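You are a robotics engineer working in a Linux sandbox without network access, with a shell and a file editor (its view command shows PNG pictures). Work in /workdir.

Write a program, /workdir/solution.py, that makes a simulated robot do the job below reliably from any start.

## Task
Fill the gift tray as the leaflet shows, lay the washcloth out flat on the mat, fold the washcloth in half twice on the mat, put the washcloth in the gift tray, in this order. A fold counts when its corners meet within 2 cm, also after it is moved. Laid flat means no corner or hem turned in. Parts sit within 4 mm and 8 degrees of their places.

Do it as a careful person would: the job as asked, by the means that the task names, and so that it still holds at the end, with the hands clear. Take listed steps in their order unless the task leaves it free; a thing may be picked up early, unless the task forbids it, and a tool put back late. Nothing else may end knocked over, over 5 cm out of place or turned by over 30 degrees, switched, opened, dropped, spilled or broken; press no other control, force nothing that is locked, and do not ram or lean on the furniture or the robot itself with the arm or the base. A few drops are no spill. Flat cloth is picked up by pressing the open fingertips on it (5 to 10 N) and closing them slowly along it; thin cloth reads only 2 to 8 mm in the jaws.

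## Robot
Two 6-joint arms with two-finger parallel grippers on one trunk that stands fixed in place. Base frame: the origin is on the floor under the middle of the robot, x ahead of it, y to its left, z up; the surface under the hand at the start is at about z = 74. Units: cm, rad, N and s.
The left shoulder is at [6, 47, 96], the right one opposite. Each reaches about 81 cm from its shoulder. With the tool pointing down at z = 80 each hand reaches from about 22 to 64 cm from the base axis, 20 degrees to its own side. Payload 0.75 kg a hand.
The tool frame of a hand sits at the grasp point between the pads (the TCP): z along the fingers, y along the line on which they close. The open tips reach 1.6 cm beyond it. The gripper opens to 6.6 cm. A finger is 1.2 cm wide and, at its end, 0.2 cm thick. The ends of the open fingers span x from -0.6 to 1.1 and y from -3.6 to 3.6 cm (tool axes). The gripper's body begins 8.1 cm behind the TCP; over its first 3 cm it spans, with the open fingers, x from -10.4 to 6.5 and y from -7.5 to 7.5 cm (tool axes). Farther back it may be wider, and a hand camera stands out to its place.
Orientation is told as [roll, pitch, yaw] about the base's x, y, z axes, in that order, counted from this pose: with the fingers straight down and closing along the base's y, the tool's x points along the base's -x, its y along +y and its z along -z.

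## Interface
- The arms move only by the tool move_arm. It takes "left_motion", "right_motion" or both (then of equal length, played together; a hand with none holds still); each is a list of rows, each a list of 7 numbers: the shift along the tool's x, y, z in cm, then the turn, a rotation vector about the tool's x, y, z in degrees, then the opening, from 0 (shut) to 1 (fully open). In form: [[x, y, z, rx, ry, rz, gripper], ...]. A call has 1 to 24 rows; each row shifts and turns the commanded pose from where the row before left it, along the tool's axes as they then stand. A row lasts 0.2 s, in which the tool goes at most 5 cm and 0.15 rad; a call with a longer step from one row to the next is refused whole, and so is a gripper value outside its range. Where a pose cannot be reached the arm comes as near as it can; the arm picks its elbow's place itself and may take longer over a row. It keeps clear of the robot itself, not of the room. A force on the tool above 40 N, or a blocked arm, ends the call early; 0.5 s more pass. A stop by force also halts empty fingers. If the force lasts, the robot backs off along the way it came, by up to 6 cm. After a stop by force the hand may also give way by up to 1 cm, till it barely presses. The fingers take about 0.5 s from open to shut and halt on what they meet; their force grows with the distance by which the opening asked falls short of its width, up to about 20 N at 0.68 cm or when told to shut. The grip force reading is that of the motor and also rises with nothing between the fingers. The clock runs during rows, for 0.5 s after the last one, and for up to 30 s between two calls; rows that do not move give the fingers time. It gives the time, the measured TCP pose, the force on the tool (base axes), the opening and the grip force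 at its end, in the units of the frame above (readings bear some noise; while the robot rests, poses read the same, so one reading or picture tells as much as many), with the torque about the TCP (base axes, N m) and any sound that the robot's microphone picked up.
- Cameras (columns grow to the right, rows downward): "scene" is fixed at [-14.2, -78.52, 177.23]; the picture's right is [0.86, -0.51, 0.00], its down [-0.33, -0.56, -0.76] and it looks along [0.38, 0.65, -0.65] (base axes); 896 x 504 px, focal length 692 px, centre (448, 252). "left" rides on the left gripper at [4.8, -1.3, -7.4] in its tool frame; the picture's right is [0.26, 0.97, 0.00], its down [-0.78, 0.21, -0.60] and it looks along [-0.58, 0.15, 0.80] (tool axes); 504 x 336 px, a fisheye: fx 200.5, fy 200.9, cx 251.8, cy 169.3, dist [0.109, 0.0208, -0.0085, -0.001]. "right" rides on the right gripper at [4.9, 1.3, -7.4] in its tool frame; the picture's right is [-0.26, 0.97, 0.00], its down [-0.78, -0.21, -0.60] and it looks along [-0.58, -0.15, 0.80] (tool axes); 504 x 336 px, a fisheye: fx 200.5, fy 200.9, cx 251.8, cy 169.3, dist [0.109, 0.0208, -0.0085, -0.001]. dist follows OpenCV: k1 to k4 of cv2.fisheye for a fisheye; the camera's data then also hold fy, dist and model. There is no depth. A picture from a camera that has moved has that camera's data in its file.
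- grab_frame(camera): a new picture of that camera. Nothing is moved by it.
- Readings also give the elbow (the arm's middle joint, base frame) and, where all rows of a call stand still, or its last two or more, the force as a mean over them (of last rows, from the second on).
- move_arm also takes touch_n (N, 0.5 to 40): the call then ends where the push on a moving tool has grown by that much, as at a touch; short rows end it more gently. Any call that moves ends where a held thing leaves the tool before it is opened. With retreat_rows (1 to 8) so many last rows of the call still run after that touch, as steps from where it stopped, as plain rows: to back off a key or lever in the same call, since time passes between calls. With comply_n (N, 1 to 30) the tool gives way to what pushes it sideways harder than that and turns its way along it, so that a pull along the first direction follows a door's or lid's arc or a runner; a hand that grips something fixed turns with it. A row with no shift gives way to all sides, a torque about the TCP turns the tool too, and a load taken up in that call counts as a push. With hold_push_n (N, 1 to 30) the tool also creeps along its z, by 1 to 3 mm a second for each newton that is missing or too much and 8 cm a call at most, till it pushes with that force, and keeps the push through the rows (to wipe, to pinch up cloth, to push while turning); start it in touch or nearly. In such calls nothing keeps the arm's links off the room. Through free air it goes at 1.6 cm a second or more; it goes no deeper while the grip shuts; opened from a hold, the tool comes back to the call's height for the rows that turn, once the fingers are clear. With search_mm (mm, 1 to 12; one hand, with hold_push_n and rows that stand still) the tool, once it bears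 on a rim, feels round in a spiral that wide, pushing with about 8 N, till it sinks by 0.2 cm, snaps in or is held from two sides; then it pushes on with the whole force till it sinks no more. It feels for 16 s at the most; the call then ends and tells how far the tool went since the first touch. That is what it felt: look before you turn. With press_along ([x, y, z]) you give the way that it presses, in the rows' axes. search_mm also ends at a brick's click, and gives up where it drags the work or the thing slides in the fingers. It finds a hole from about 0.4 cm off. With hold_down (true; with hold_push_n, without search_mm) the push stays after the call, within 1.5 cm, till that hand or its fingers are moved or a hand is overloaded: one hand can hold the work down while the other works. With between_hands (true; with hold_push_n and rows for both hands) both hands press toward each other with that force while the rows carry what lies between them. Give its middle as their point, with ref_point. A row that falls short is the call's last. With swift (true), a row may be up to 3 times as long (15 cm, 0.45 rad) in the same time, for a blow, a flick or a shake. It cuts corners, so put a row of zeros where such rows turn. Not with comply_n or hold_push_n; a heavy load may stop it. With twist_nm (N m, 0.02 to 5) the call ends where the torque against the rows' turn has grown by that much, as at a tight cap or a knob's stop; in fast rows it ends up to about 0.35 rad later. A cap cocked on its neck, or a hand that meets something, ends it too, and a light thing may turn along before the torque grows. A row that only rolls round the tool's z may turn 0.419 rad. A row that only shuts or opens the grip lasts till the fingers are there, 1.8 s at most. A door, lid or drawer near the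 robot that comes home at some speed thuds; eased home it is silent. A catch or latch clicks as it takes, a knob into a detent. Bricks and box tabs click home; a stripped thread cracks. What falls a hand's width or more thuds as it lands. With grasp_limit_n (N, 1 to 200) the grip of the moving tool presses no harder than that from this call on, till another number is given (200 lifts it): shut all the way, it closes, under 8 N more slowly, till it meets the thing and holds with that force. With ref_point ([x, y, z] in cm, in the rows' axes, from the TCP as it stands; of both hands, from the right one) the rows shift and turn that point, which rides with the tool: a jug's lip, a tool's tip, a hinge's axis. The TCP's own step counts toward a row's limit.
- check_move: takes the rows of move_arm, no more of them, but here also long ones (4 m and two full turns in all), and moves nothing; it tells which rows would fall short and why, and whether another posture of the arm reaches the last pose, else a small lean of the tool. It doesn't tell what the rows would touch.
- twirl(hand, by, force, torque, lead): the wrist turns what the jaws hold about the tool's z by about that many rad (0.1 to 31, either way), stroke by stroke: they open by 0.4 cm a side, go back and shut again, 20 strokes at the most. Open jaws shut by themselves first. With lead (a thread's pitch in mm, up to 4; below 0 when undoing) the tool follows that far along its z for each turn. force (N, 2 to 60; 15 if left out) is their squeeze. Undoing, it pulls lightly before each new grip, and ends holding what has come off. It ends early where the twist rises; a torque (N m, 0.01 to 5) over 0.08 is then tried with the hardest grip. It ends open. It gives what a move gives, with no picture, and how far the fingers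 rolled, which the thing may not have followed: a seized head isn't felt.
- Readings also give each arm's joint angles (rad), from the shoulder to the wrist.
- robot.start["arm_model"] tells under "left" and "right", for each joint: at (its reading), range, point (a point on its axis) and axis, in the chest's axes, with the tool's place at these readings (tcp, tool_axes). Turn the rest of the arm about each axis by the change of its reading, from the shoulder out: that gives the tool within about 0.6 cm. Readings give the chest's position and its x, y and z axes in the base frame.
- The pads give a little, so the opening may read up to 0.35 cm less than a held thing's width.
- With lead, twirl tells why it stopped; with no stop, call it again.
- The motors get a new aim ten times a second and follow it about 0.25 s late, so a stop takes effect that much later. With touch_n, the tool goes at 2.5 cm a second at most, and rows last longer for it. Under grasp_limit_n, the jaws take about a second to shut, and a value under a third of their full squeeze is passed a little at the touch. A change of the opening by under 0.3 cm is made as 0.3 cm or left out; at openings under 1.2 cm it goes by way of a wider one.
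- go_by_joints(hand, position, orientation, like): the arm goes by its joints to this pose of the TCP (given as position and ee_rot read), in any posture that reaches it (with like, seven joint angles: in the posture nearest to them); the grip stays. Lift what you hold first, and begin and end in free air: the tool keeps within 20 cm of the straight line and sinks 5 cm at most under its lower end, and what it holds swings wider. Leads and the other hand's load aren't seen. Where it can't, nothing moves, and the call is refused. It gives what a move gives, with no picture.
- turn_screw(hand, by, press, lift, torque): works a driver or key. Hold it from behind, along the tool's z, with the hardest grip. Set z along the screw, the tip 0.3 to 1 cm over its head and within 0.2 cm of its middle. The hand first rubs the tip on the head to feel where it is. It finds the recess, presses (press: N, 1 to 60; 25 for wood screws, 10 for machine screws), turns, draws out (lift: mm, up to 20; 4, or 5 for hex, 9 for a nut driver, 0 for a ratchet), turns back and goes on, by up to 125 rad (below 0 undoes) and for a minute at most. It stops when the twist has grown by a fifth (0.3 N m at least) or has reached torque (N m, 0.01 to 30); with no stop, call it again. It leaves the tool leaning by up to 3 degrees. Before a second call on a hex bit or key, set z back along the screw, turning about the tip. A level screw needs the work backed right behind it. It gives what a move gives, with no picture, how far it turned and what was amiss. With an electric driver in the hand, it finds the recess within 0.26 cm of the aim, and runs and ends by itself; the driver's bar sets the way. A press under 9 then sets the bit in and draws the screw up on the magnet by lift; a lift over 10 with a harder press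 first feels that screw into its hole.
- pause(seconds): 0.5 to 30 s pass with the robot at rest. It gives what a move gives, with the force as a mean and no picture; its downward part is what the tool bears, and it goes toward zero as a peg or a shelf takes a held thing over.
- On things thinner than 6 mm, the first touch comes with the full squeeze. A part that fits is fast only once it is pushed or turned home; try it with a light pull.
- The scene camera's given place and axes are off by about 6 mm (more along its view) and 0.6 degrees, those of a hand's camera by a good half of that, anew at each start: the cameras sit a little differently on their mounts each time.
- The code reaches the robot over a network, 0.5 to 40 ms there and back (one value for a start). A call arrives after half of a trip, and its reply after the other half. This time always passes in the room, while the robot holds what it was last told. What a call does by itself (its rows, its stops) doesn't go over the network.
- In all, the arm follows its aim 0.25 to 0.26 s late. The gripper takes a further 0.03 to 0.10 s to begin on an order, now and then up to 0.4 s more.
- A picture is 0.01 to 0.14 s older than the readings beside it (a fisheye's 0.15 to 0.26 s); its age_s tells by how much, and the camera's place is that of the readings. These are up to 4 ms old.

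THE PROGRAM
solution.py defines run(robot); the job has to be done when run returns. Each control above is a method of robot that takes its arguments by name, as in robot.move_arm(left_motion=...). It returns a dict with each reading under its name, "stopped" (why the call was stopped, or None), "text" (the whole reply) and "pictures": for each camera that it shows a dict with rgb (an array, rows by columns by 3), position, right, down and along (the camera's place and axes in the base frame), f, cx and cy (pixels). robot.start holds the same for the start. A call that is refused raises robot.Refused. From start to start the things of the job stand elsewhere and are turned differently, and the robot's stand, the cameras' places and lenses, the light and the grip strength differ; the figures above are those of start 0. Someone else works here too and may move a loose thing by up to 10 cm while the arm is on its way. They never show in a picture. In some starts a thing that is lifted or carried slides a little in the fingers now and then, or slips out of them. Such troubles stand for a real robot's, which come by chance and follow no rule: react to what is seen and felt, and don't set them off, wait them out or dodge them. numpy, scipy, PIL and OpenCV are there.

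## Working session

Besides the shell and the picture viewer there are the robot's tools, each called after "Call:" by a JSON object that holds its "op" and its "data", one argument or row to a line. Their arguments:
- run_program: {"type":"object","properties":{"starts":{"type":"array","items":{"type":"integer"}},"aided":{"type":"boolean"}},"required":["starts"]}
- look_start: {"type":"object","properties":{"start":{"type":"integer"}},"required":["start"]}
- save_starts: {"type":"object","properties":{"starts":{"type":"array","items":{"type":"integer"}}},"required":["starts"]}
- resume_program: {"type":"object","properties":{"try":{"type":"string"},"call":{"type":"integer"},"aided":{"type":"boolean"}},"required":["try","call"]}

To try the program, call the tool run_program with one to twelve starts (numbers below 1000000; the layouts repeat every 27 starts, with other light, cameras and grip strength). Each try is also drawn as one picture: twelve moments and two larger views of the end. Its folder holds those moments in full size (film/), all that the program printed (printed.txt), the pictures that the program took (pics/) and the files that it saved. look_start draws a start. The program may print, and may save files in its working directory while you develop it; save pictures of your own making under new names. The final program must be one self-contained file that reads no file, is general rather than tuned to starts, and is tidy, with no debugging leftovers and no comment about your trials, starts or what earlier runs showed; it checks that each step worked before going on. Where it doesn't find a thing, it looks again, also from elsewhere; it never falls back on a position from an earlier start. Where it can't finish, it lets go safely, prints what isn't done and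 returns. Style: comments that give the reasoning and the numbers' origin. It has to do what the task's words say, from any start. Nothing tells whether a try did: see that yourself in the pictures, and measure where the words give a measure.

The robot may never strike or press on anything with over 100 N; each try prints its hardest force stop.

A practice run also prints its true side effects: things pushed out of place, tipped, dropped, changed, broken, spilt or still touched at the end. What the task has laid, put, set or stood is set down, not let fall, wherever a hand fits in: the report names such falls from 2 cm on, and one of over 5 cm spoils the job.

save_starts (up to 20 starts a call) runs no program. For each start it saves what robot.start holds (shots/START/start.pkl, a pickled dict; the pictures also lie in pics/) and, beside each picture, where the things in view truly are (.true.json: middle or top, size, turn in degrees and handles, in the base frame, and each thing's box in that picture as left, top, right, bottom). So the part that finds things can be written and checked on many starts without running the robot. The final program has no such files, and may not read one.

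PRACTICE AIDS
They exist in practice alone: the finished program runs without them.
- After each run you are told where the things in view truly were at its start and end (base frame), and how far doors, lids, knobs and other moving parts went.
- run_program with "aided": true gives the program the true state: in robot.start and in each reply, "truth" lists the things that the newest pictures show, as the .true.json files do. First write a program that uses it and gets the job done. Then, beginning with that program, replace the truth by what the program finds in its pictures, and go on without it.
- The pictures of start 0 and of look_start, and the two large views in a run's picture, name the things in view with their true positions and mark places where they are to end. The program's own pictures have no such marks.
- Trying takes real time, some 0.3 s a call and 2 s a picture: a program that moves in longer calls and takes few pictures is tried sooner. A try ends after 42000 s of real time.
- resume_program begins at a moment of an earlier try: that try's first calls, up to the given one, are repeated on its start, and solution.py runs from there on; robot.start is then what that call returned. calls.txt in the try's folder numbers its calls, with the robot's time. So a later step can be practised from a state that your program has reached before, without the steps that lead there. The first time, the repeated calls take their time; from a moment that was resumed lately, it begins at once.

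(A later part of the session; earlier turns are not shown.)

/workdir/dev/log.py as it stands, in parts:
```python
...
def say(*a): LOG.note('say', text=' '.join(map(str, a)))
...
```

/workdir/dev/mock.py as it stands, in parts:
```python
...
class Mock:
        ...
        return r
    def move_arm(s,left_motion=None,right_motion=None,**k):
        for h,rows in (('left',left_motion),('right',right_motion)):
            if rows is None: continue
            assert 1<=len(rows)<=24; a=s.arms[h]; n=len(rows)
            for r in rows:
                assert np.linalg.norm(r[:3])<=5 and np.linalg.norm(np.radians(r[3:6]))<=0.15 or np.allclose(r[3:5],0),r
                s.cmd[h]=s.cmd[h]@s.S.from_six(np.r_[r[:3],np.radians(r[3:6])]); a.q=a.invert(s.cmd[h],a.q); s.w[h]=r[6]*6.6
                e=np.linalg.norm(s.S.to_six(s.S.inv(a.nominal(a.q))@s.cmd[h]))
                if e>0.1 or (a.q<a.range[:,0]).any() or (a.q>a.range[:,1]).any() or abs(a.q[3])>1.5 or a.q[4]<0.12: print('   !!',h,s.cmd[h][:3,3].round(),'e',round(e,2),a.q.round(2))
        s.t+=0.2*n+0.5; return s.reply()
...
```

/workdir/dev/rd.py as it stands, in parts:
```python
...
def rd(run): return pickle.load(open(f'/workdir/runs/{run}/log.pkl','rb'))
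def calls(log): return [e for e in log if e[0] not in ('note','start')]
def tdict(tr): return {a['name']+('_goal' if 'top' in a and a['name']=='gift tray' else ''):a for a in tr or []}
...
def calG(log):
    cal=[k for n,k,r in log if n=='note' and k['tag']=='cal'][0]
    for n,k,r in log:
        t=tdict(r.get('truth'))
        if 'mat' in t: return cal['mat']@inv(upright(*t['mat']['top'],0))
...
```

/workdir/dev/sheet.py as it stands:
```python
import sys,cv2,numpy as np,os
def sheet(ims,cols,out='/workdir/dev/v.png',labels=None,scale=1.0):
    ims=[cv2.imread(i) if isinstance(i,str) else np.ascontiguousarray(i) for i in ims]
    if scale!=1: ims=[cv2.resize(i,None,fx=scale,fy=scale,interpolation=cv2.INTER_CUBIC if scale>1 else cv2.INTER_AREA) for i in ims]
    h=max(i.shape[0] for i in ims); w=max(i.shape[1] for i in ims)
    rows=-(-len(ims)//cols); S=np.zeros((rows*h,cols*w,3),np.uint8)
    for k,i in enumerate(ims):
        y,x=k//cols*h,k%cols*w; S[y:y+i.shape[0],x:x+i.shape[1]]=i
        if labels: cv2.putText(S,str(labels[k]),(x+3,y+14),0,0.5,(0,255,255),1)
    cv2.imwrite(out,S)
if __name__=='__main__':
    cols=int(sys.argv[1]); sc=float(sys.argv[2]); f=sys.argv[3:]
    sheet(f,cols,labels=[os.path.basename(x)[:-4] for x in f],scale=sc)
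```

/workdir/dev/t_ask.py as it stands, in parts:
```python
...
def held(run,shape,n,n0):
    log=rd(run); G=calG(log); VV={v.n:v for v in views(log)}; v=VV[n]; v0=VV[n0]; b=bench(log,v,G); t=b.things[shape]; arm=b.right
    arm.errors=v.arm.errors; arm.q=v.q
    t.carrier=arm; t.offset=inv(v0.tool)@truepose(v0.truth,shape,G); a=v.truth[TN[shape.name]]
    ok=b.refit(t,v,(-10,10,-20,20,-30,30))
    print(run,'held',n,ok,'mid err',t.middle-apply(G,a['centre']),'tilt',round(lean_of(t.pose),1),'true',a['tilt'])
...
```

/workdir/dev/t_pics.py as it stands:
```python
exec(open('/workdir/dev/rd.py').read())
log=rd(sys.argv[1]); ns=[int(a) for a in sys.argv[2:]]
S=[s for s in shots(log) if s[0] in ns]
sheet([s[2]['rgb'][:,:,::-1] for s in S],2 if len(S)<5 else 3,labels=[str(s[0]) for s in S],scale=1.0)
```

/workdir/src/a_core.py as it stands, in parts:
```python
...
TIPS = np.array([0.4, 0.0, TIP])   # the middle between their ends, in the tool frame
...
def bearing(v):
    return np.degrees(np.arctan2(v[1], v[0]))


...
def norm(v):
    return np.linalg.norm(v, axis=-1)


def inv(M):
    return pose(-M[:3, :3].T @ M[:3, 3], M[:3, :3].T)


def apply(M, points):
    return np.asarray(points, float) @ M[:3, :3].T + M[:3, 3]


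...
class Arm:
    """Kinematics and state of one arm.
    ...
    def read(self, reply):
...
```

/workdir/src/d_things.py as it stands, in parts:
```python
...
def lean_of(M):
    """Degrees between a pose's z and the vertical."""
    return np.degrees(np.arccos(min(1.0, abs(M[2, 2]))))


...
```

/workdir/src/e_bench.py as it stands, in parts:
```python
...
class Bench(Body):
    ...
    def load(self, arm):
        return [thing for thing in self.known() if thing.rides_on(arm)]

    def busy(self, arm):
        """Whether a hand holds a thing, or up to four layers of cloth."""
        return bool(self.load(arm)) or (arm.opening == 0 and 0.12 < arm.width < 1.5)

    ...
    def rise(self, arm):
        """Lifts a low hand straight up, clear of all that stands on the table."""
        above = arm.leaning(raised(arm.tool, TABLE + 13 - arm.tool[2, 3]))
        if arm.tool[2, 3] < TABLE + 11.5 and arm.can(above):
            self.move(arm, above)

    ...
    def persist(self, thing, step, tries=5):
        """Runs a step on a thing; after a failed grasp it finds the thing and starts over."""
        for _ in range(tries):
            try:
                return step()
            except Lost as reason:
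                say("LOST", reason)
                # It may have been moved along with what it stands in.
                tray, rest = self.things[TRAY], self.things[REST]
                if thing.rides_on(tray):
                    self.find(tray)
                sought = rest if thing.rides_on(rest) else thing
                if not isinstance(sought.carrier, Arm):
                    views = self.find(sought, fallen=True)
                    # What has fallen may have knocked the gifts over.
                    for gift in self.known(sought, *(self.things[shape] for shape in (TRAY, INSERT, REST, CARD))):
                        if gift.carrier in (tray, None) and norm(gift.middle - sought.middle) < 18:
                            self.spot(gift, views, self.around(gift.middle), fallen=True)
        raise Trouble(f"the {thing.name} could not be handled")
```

```bash
cd /workdir
cat dev/rd.py; cat dev/s.py; python3 dev/s.py 026_start349 0 200 . | cut -c1-260 | tail -60
```

```text
import sys,pickle,glob; sys.path.insert(0,'/workdir/dev')
import os,time
SRC=sorted(glob.glob('/workdir/src/[a-y]_*.py'))
exec(''.join(open(f).read() for f in SRC))
from sheet import sheet
np.set_printoptions(precision=2,suppress=True,linewidth=200)
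def rd(run): return pickle.load(open(f'/workdir/runs/{run}/log.pkl','rb'))
def calls(log): return [e for e in log if e[0] not in ('note','start')]
def tdict(tr): return {a['name']+('_goal' if 'top' in a and a['name']=='gift tray' else ''):a for a in tr or []}
def views(log, final=True, only=None):
    """Views of a log; calibration pictures get the final calibration"""
    st=log[0][2]; arms={h:Arm(h,st) for h in ('left','right')}; out=[]; tr=tdict(st.get('truth'))
    cal=[k for n,k,r in log if n=='note' and k['tag']=='cal']
    for n,k,r in log:
        if r.get('truth'): tr={**tr,**tdict(r['truth'])}
        if n=='grab_frame': pic=r['pictures'][k['camera']]
        if n=='note' and k['tag']=='view' and (only is None or k['n'] in only):
            a=arms[k['arm']]; a.q=k['q']; a.errors=k['errors']; a.mounts=k['mounts']; a.width=k['width']
            if final and cal and k['n']<=cal[0]['n']: a.errors=cal[0]['errors'][a.name]; a.mounts=cal[0]['mounts'][a.name]
            v=View(pic,a.tool@a.mount(),a); v.balance(k['colour']); v.truth=tr; v.n=k['n']; v.width=a.width; out.append(v)
    return out
def bgr(v): return np.uint8(v.rgb[:,:,::-1]).copy()
def TPv(v,name): a=v.truth[name]; return upright(*a['centre'],a.get('yaw',0))
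def rectify(v,F,xr,yr,res,z=0):
    X,Y=np.meshgrid(np.arange(xr[0],xr[1],res),np.arange(yr[1],yr[0],-res))
    uv=v.project(apply(F,np.stack([X,Y,np.full_like(X,z)],-1))).astype(np.float32)
    return cv2.remap(bgr(v),uv[...,0],uv[...,1],cv2.INTER_CUBIC)
def says(run, grep=''):
    for n,k,r in rd(run):
        if n=='note' and k['tag']=='say' and grep in k['text']: print(f"[{k['n']} t{k['time']:.0f}]",k['text'])
def shots(log):
    """(call number, camera, picture, scene tag)"""
    out=[]; n=0
    for i,(nm,k,r) in enumerate(log):
        if nm in('note','start'): continue
        n+=1
        if nm=='grab_frame':
            nx=log[i+1][1] if i+1<len(log) else {}
            out.append((n,k['camera'],r['pictures'][k['camera']],nx.get('name','')))
    return out
def crop(p,P,half=130):
    C=inv(camera_pose(p)); c=apply(C,P); u=np.array([p['cx'],p['cy']])+p['f']*c[:2]/c[2]; h=int(half*140/c[2])
    im=cv2.getRectSubPix(np.ascontiguousarray(p['rgb'][:,:,::-1]),(3*h,2*h),tuple(map(float,u))); return cv2.resize(im,(504,336),interpolation=cv2.INTER_CUBIC)
def film(run,lo=0,hi=9999,cams=('scene','left','right'),cols=5,scale=0.75,P=(40,0,85),half=130,out='/workdir/dev/v.png',show=True):
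    S=[s for s in shots(rd(run)) if lo<=s[0]<=hi and s[1] in cams]
    ims=[crop(p,P,half) if c=='scene' else p['rgb'][:,:,::-1] for n,c,p,t in S]; lab=[f'{run[-2:]} {n} {c[0]} {t}' for n,c,p,t in S]
    if show: sheet(ims,cols,labels=lab,scale=scale,out=out)
    return ims,lab
TN={'tray':'gift tray','insert':'wooden insert','candle':'lavender candle','bottle':'bath salts bottle','lip balm':'lip balm','soap':'honey soap','card':'gift card','card rest':'card rest'}
SHAPES=[TRAY,INSERT,CANDLE,BOTTLE,BALM,SOAP,CARD,REST]
def calG(log):
    cal=[k for n,k,r in log if n=='note' and k['tag']=='cal'][0]
    for n,k,r in log:
        t=tdict(r.get('truth'))
        if 'mat' in t: return cal['mat']@inv(upright(*t['mat']['top'],0))
def truepose(tr,sh,G):
    a=tr[TN[sh.name]]; return G@upright(*a['centre'],a['yaw'])@pose((0,0,-a['size'][2]/2))
exec(open('/workdir/dev/rd.py').read())
run=sys.argv[1]; lo=int(sys.argv[2]) if len(sys.argv)>2 else 0; hi=int(sys.argv[3]) if len(sys.argv)>3 else 99999; g=sys.argv[4] if len(sys.argv)>4 else ''
import re
for n,k,r in rd(run):
    if n=='note' and k['tag']=='say' and lo<=k['n']<=hi and re.search(g,k['text']):
        t=re.sub(r'\s+',' ',k['text']).replace('[ ','[')
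        if 'Traceback' in t: t=t[-250:]
        if 'vs truth' in t: print('  |T',t[9:],end='')
        else: print(f"\n[{k['n']} t{k['time']:.0f}]",t[:330],end='')
print()

[36 t31] audit stock tray -0.04,0.00,-0.12,0d | insert -0.06,0.08,0.08,0d | card r -0.05,0.06,-0.05,1d | card -0.05,0.05,-0.05,1d | soap -0.09,0.00,-0.25,1d | candle 0.02,-0.05,-0.11,0d | bottle 0.03,-0.07,-0.19,0d | lip ba -0.08,-0.06,-0.12,0d
[36 t31] tray shift [5. -17. 0.]
[39 t41] refit tray [0.03 0.03 0. -0. 0. 0.04] 0.64 178  |T  [-0.01 0.03 -0.11] 0.5
[42 t46] take tray [0.17 -0.05 0.12] [0. -0.2 0.8]
[43 t47] width 0.57 23.0
[55 t67] refit card rest [0.08 0.11 0.06 -0.01 -0.17 -0.67] 0.75 94  |T  [0.03 0.17 0.01] 0.3
[57 t72] take card rest [0.28 -0.25 0.17] [0.6 0.3 1.2]
[58 t73] width 3.1 23.0
[62 t79] refit card rest held [0.08 0.05 -0. 0.37 -0.77 0.3 ] 0.69 54  |T  [-0.01 0.03 0.03] -0.7
[63 t80] set down card rest [-0.15 -0.17 0.02 -0. -0. 0. ] [-3.4 4.7 7.3]
[68 t87] refit insert [0.04 0.12 -0.03 -0.01 -0.02 -0.14] 0.91 250  |T  [-0.02 0.2 0.06] -0.1
[70 t90] STOP stopped in row 6 (left hand): the force on the tool changed by as much as was asked; the commanded pose now lies on the row's line, as far along as the tool got
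[81 t109] refit insert [0.03 0.08 0.04 -0.09 -0.07 -0. ] 0.95 339  |T  [0.02 0.1 0.05] -0.0
[83 t112] take insert [0.05 -0.12 0.19] [-0.9 -0.7 0.3]
[84 t113] width 5.74 23.6
[86 t117] STOP stopped in row 15 (left hand): the held thing left the tool; the commanded pose is now the measured one
[86 t117] LOST the insert slipped out of the left hand
[122 t157] ^^^^^^^^^^^^^^^^^^^^^^^^^^^^^^^^^^^ File "solution.py", line 1594, in persist views = self.find(sought, fallen=True) File "solution.py", line 1353, in find raise Trouble(f"the {thing.name} was not found") <run_path>.Trouble: the insert was not found
```

```bash
cd /workdir && python3 - <<'E'
exec(open('/workdir/dev/rd.py').read())
log=rd('026_start349'); n=0
for nm,k,r in log:
    if nm in('note','start'): continue
    n+=1
    if 82<=n<=96 or n>118:
        t=tdict(r.get('truth')).get('wooden insert')
        print(n,nm,r.get('time'),r.get('left_position'),r.get('left_gripper_width'),r.get('left_gripper_force'),None if not t else (t['centre'],t['yaw'],t.get('tilt')), (r.get('text') or '')[:300].replace('\n',' ') if n==86 else '', [round(x[6],2) for x in k.get('left_motion',[])][:1])
E
python3 dev/t_pics.py 026_start349 81 89 92 95 98 101
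```

```text
82 move_arm 110.0 [28.86, 18.83, 79.25] 6.6 0.1 ([28.9, 19.7, 75.5], -84.0, 0)  [1.0]
83 move_arm 111.5 [28.8, 18.87, 77.52] 6.6 0.1 ([28.9, 19.7, 75.5], -84.0, 0)  [1.0]
84 move_arm 112.6 [28.78, 18.89, 77.5] 5.74 23.6 ([28.8, 19.7, 75.5], -84.0, 0)  [0.0]
85 move_arm 113.5 [29.05, 18.8, 78.98] 5.74 23.2 ([29.0, 19.6, 77.0], -84.0, 0)  [0.0]
86 move_arm 117.2 [38.49, 3.57, 78.35] 0.0 17.2 ([38.9, 4.1, 75.7], -85.0, 0) time: 117.2 left_position: [38.49, 3.57, 78.35] left_ee_rot: [0.051, 0.023, -1.573] left_contact_force: [0.2, -0.1, 1.1] left_ft_torque: [-0.03, 0.01, -0.03] left_gripper_width: 0.0 left_gripper_force: 17.2 left_joint angles: [0.949, 0.869, 0.0, 1.133, -0.061, 1.131, -0.599] left_elbow: [21.6, 25.31 [0.0]
87 move_arm 120.6 [38.29, 1.09, 99.61] 1.96 0.2 ([39.5, 1.4, 97.0], -89.0, 7)  [1.0]
88 pause 121.6 [38.12, 1.17, 99.6] 1.96 0.0 ([39.3, 1.5, 97.0], -89.0, 7)  []
89 grab_frame None None None None ([39.3, 1.5, 97.0], -89.0, 7)  []
90 move_arm 124.8 [42.73, 10.8, 98.03] 1.96 0.1 ([43.0, 12.3, 95.3], -18.0, 0)  [1.0]
91 pause 125.8 [42.73, 10.81, 98.04] 1.96 0.0 ([43.0, 12.3, 95.3], -18.0, 0)  []
92 grab_frame None None None None ([43.0, 12.3, 95.3], -18.0, 0)  []
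93 move_arm 130.7 [35.27, -3.13, 88.37] 1.96 0.2 ([36.4, -2.7, 85.8], -89.0, 4)  [1.0]
94 pause 131.7 [35.28, -3.11, 88.34] 1.96 0.1 ([36.4, -2.7, 85.8], -89.0, 4)  []
95 grab_frame None None None None ([36.4, -2.7, 85.8], -89.0, 4)  []
96 move_arm 134.8 [42.83, 8.4, 87.33] 1.96 0.0 ([43.1, 9.9, 84.6], -18.0, 1)  [1.0]
119 move_arm 156.0 [45.64, 10.9, 101.79] 1.96 0.1 ([47.1, 11.4, 99.2], -60.0, 16)  [1.0]
120 pause 157.0 [45.63, 10.96, 101.7] 1.96 0.1 ([47.1, 11.4, 99.1], -60.0, 16)  []
121 grab_frame None None None None ([47.1, 11.4, 99.1], -60.0, 16)  []
122 grab_frame None None None None ([47.1, 11.4, 99.1], -60.0, 16)  []
```

View /workdir/runs/026_start349/film.png

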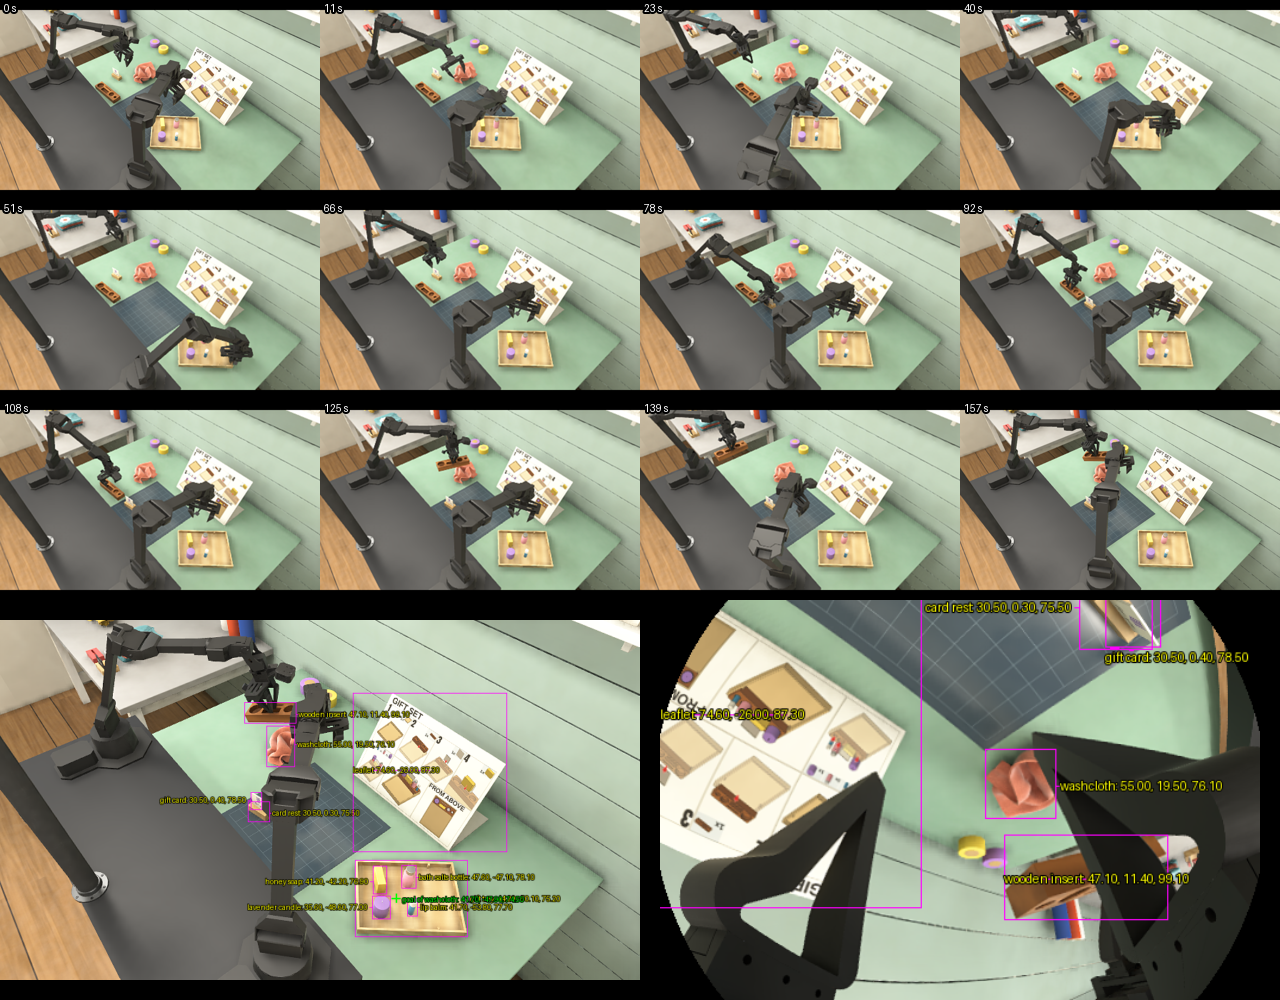

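```bash
cd /workdir && python3 - <<'E'
s=open('src/e_bench.py').read()
s=s.replace("""                say("LOST", reason)
                # It may have been moved along with what it stands in.
""","""                say("LOST", reason)
                # Jaws that have shut over a pocket would grip it from inside as they open.
                for arm in self.arms:
                    if not self.busy(arm):
                        self.rise(arm)
                # It may have been moved along with what it stands in.
""")
open('src/e_bench.py','w').write(s)
E
cat > dev/t_tip.py <<'E'
"""true corner relative to the fingertips while held and after release"""
exec(open('/workdir/dev/rd.py').read())
for f in sorted(sum([glob.glob(f'/workdir/runs/{r}*/log.pkl') for r in sys.argv[1:]],[])):
    log=pickle.load(open(f,'rb')); cal=[k for n,k,r in log if n=='note' and k['tag']=='cal']
    if not cal: continue
    G=calG(log); arms={h:Arm(h,log[0][2]) for h in('left','right')}
    for h,a in arms.items(): a.errors=cal[0]['errors'][h]
    seq=[]; n=0
    for nm,k,r in log:
        if nm in('note','start'): continue
        n+=1; t=tdict(r.get('truth')).get('washcloth')
        if nm!='move_arm' or not t or 'own_corners' not in t: continue
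        for a in arms.values(): a.read(r)
        seq.append((n,{h:(a.tool,a.width,k.get(h+'_motion',[[None]*7])[-1][6]) for h,a in arms.items()},apply(G,t['own_corners'])))
    print(f)
    for i in range(3,len(seq)-1):
        for h in arms:
            M,w,_=seq[i-1][1][h]; o=seq[i][1][h][2]
            if 0.15<w<1.0 and o is not None and o>0.3:
                tip=apply(M,TIPS); C=seq[i-1][2]; j=norm(C-tip).argmin()
                if norm(C[j]-tip)<4.5: print('  ',seq[i][0],h,'w',w,'yaw',round(bearing(-M[:2,0])),'lean',round(lean_of(M)),'tipz',round(tip[2]-74.2,1),'held(tool)',apply(inv(M),C[j])-TIPS,'opened',seq[i][2][j]-tip,'after',seq[i+1][2][j]-tip,'two' if all(0.15<v[1]<1 for v in seq[i-1][1].values()) else '')
E
python3 dev/t_tip.py 006 014 017 018 019 020 025 | grep -B1 "two" | cut -c1-200
```

```text
/workdir/runs/006_start1/log.pkl
   70 left w 0.41 yaw -88 lean 0 tipz 0.7 held(tool) [1.86 1.35 0.44] opened [ 1.69  2.4  -0.43] after [-1.13 -0.58  1.67] two
   70 right w 0.19 yaw 87 lean 0 tipz 0.7 held(tool) [ 0.07 -0.01 -1.48] opened [-1.    0.24  0.88] after [-5.19  2.76  0.08] two
--
/workdir/runs/006_start20/log.pkl
   70 left w 0.61 yaw 90 lean 3 tipz 1.7 held(tool) [-0.04 -0.24 -1.49] opened [-1.1   0.41  2.19] after [-4.    1.91 -1.21] two
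   70 right w 0.23 yaw 90 lean 2 tipz 1.2 held(tool) [-0.18  0.05 -1.74] opened [-1.27  0.74  2.05] after [-2.97  1.14 -0.75] two
/workdir/runs/006_start22/log.pkl
   70 left w 0.41 yaw -90 lean 2 tipz 1.1 held(tool) [-1.99 -0.62 -0.53] opened [-1.42 -1.07  2.07] after [-6.21  1.45 -0.83] two
   70 right w 0.22 yaw 89 lean 2 tipz 1.3 held(tool) [-0.15  0.03 -2.24] opened [-3.66  3.01 -0.56] after [-3.66  2.71 -0.66] two
--
   70 left w 0.37 yaw -38 lean 41 tipz 1.4 held(tool) [-0.54  2.93  0.06] opened [ 2.81  2.22 -0.51] after [ 2.71  2.52 -0.41] 
   99 left w 0.24 yaw -46 lean 15 tipz 0.5 held(tool) [-0.14  0.12 -0.28] opened [ 0.42  0.13 -0.19] after [ 1.52 -0.47  0.51] two
   99 right w 0.42 yaw 46 lean 0 tipz 1.3 held(tool) [-2.22  2.03 -0.11] opened [0.2  2.51 0.93] after [-6.11 -0.88  2.03] two
--
   69 left w 0.41 yaw -42 lean 29 tipz 0.9 held(tool) [-0.58  2.4  -0.1 ] opened [2.9  1.8  0.12] after [ 2.61 -1.    1.02] 
   95 right w 0.43 yaw 47 lean 24 tipz 1.3 held(tool) [ 3.25  0.19 -1.2 ] opened [-1.87 -2.41 -0.74] after [-0.96 -2.81 -0.94] two
   119 left w 0.28 yaw -45 lean 7 tipz 0.9 held(tool) [-0.47 -0.04 -0.19] opened [0.98 0.15 0.74] after [0.98 0.15 0.74] two
   119 right w 0.25 yaw 47 lean 26 tipz 1.0 held(tool) [ 0.07  0.01 -1.26] opened [ 0.7  -0.95  1.7 ] after [ 2.31 -1.55 -0.6 ] two
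--
   81 left w 0.35 yaw -33 lean 51 tipz 1.5 held(tool) [-1.5   3.64 -0.11] opened [3.89 1.81 0.07] after [ 5.19 -0.99 -1.13] 
   105 left w 0.42 yaw -46 lean 20 tipz 0.9 held(tool) [ 0.3   2.17 -1.89] opened [ 2.98  2.44 -0.47] after [ 3.38  2.34 -0.47] two
   105 right w 0.39 yaw 46 lean 1 tipz 0.9 held(tool) [-0.29 -3.81 -1.19] opened [ 5.46 -2.62 -0.6 ] after [ 6.06 -2.32 -0.7 ] two
   134 left w 0.36 yaw -46 lean 16 tipz 1.2 held(tool) [-0.77 -0.02 -0.19] opened [2.37 0.68 0.4 ] after [2.37 0.68 0.4 ] two
   134 right w 0.23 yaw 46 lean 1 tipz 0.6 held(tool) [-0.26  0.04 -0.86] opened [ 1.65 -1.08  0.05] after [ 1.65 -1.08  0.05] two
--
/workdir/runs/025_start316/log.pkl
   81 left w 0.79 yaw -46 lean 30 tipz 0.8 held(tool) [0.24 0.69 0.71] opened [ 0.3   0.08 -0.73] after [ 0.5   0.17 -0.73] two
   81 right w 0.23 yaw 46 lean 1 tipz 1.0 held(tool) [-4.   -0.07 -1.44] opened [2.73 3.83 0.14] after [2.95 6.23 0.04] two
   107 left w 0.23 yaw -46 lean 36 tipz 1.2 held(tool) [-0.59  0.02 -0.25] opened [ 3.14 -1.14 -0.55] after [ 3.14 -1.14 -0.55] two
   107 right w 0.4 yaw 46 lean 0 tipz 1.0 held(tool) [0.34 2.37 0.72] opened [-2.36  1.18 -0.73] after [-2.26  1.08 -0.73] two
   132 left w 0.23 yaw -45 lean 39 tipz 1.2 held(tool) [ 0.07  0.03 -0.97] opened [ 1.28  0.89 -0.29] after [ 1.28  0.89 -0.29] two
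   132 right w 0.23 yaw 46 lean 1 tipz 1.0 held(tool) [ 0.04 -0.05 -0.5 ] opened [ 0.8  -0.96  0.3 ] after [ 0.8  -0.96  0.3 ] two
```

```bash
cd /workdir && grep -n "def finger_solids" -A22 src/*.py | cut -d- -f3- | head -40; cat src/g_outline.py; df -h /workdir | tail -1; grep -ln "log.pkl" dev/*.py | tr '\n' ' '
```

```text
src/b_view.py:7:def finger_solids(width, margin=0.0):
    """Convex hulls of both fingers in the tool frame, as half spaces
    (normal, offset): a taper and the knuckle, fitted to their outlines."""
    solids = []
    for side in (1, -1):
        gap = width / 2
        taper = [[0, -side, 0, -gap], [0, 0, 1, TIP], [1, 0, 0.11, 1.4], [-1, 0, 0.13, 0.65],
                 [0, side, 0.38, gap + 0.86], [0, 0, -1, 7]]
        knuckle = [[0, -side, 0, -gap - 0.5], [0, side, 0, gap + 3.9], [0, 0, 1, -3.0],
                   [1, 0, -0.28, 2.97], [-1, 0, 0, 2.2], [0, 0, -1, 9]]
        solids += [np.array(solid, float) + [0, 0, 0, margin] for solid in (taper, knuckle)]
    return solids


def entry(origin, directions, solid):
    """How far rays go till they enter a convex solid (inf where they miss it)."""
    rate = directions @ solid[:, :3].T
    t = (solid[:, 3] - solid[:, :3] @ origin) / np.where(np.abs(rate) < 1e-9, 1e-9, rate)
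    near, far = np.where(rate < 0, t, 0).max(-1), np.where(rate >= 0, t, np.inf).min(-1)
    return np.where(near < far, near, np.inf)


def sample(image, pixels):


# ---------------------------------------------------------------------------
# The cloth as seen from above
# ---------------------------------------------------------------------------

CLOTH_SIDE = 29.7   # measured on the flat cloth
CELL = 0.2          # the size of a pixel on the table, seen from 40 cm


def cloth_hull(views, area):
    """Points that all pictures show as cloth: the room that it may take."""
    layers = []
    for z in TABLE + np.array([0.5, 2.0, 3.5, 5.0]):
        grid = level_grid(*area, 1.0, z)
        seen, cloth = (sum(view.at(image(view), grid) for view in views) for image in
                       (lambda view: view.clear, lambda view: view.mask("cloth")))
        layers.append(grid[(seen > 1.5) & (cloth > 0.7 * seen)])
    return np.vstack(layers)


class Tip:
    """A convex corner of the outline: its number on the outline, its place, the
    direction in which it points and its angles (degrees) at 2.5 and 6 cm from it."""

    def __init__(self, index, point, outward, angles):
        self.index, self.point, self.outward, self.angles = index, point, outward, angles
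        # A true corner of the cloth is square at both distances.
        self.squareness = np.exp(-np.sum(((np.array(angles) - 90) / (28, 35)) ** 2))


class Outline:
    """The largest patch of a level plane that no picture shows as anything but cloth.
    A part that stands up hides ground from one side only, so two sides give its footprint."""

    def __init__(self, views, area, z=MAT_TOP + 0.25, cell=CELL):
        grid = level_grid(*area, cell, z)
        shown = np.array([view.at(view.clear, grid) > 0.99 for view in views])
        cloth = np.where(shown, [view.at(view.mask("cloth"), grid) for view in views], 1.0).min(0)
        seen = shown.any(0)
        patch = cv2.morphologyEx(np.uint8((cloth > 0.5) & seen), cv2.MORPH_CLOSE, disc(2))
        patch = cv2.morphologyEx(patch, cv2.MORPH_OPEN, disc(1))
        contours = cv2.findContours(patch, cv2.RETR_EXTERNAL, cv2.CHAIN_APPROX_NONE)[0]
        contour = max(contours, key=cv2.contourArea, default=np.zeros((1, 1, 2), np.int32))
        self.area = cv2.contourArea(contour) * cell ** 2
        columns, rows = contour[:, 0].T
        # Evenly spaced points, anticlockwise, and whether the pictures show what lies beyond each.
        points = gaussian_filter1d(grid[rows, columns], 1.2, axis=0, mode="wrap")
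        lengths = np.cumsum(norm(points - np.roll(points, 1, axis=0)))
        marks = np.arange(0, lengths[-1] + 1e-9, CELL)
        self.points = np.array([np.interp(marks, lengths, axis) for axis in points.T]).T
        open_view = cv2.erode(np.uint8(seen), disc(2), borderValue=0)
        self.real = np.interp(marks, lengths, open_view[rows, columns]) > 0.99
        self.middle = self.points.mean(0)

    def angles(self, distance):
        """The inner angle at each point, between the points so far before and after it."""
        before, after = (np.roll(self.points, int(way * distance / CELL), axis=0) - self.points for way in (1, -1))
        return np.degrees(np.arctan2(np.cross(after, before)[:, 2], (before * after).sum(1))) % 360, unit(unit(before) + unit(after))

    def tips(self):
        (near, inward), (far, _) = self.angles(2.5), self.angles(6.0)
        span = int(2.5 / CELL)
        sharpest = minimum_filter1d(near, 2 * span + 1, mode="wrap")
        whole = minimum_filter1d(self.real, 2 * span + 1, mode="wrap")
        return [Tip(k, self.points[k], -inward[k], (near[k], far[k]))
                for k in np.flatnonzero((near == sharpest) & (near < 140) & whole)]

    def hems(self, step):
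        """Points at even steps along the outline, as tips that are not square at all."""
        along = unit(np.roll(self.points, -8, axis=0) - np.roll(self.points, 8, axis=0))
        return [Tip(k, self.points[k], np.cross(along[k], UP), (180, 180))
                for k in range(0, len(self.points), int(step / CELL)) if self.real[k]]

    def bulge(self, first, second):
        """How far the outline stands out, and in, from the straight line between two of
        its points, going anticlockwise from the first."""
        part = np.roll(self.points, -first, axis=0)[:(second - first) % len(self.points) + 1]
        beside = np.cross(part - part[0], unit(part[-1] - part[0]))[:, 2]
        return beside.max(), -beside.min()

    def chord(self, outward, length):
        """The middle of the foremost line across a corner that is so long, and how far
        behind the corner's tip it lies: half its length, if the corner is square and single."""
        aside = np.cross(UP, outward)
        points = self.points[np.argsort(-self.points @ outward)]
        low, high = np.minimum.accumulate(points @ aside), np.maximum.accumulate(points @ aside)
        k = np.argmax(high - low >= length)
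        return points[k] + ((low[k] + high[k]) / 2 - points[k] @ aside) * aside, (points[0] - points[k]) @ outward

    def box(self):
        """The corners of the four-sided figure whose sides fit the outline, anticlockwise,
        and the farthest that the outline strays from it."""
        corners = cv2.boxPoints(cv2.minAreaRect(np.float32(self.points[:, :2]))).astype(float)
        corners = corners[np.argsort([bearing(corner - corners.mean(0)) for corner in corners])]
        points = self.points[:, :2]
        for _ in range(3):
            along = unit(np.roll(corners, -1, axis=0) - corners)
            normals = np.c_[along[:, 1], -along[:, 0]]
            beside = points @ normals.T - (corners * normals).sum(1)
            lines = []
            for side in range(4):
                own = points[(beside.argmax(1) == side) & self.real]
                own = own if len(own) > 5 else corners[[side, (side + 1) % 4]]
                dx, dy, x, y = cv2.fitLine(np.float32(own), cv2.DIST_HUBER, 0.3, 0.01, 0.01).ravel()
                lines.append(np.cross([x, y, 1.0], [x + dx, y + dy, 1.0]))
            crossings = np.cross(np.roll(lines, 1, axis=0), lines)
            corners = crossings[:, :2] / np.where(np.abs(crossings[:, 2:]) < 1e-6, 1e-6, crossings[:, 2:])
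        stray = max(np.abs(beside.max(1)).max(), cdist(corners, points).min(1).max() - 0.4)
        return np.c_[corners, np.full(4, self.points[0, 2])], stray
/dev/vda        252G  3.2G   79G   4% /
dev/cal1.py dev/cal2.py dev/explib.py dev/fing.py dev/log.py dev/meas.py dev/rd.py dev/t_e10.py dev/t_e11.py dev/t_e12.py dev/t_e14.py dev/t_f1.py dev/t_f2.py dev/t_f3.py dev/t_pose.py dev/t_slips.py dev/t_stop.py dev/t_tip.py 
```

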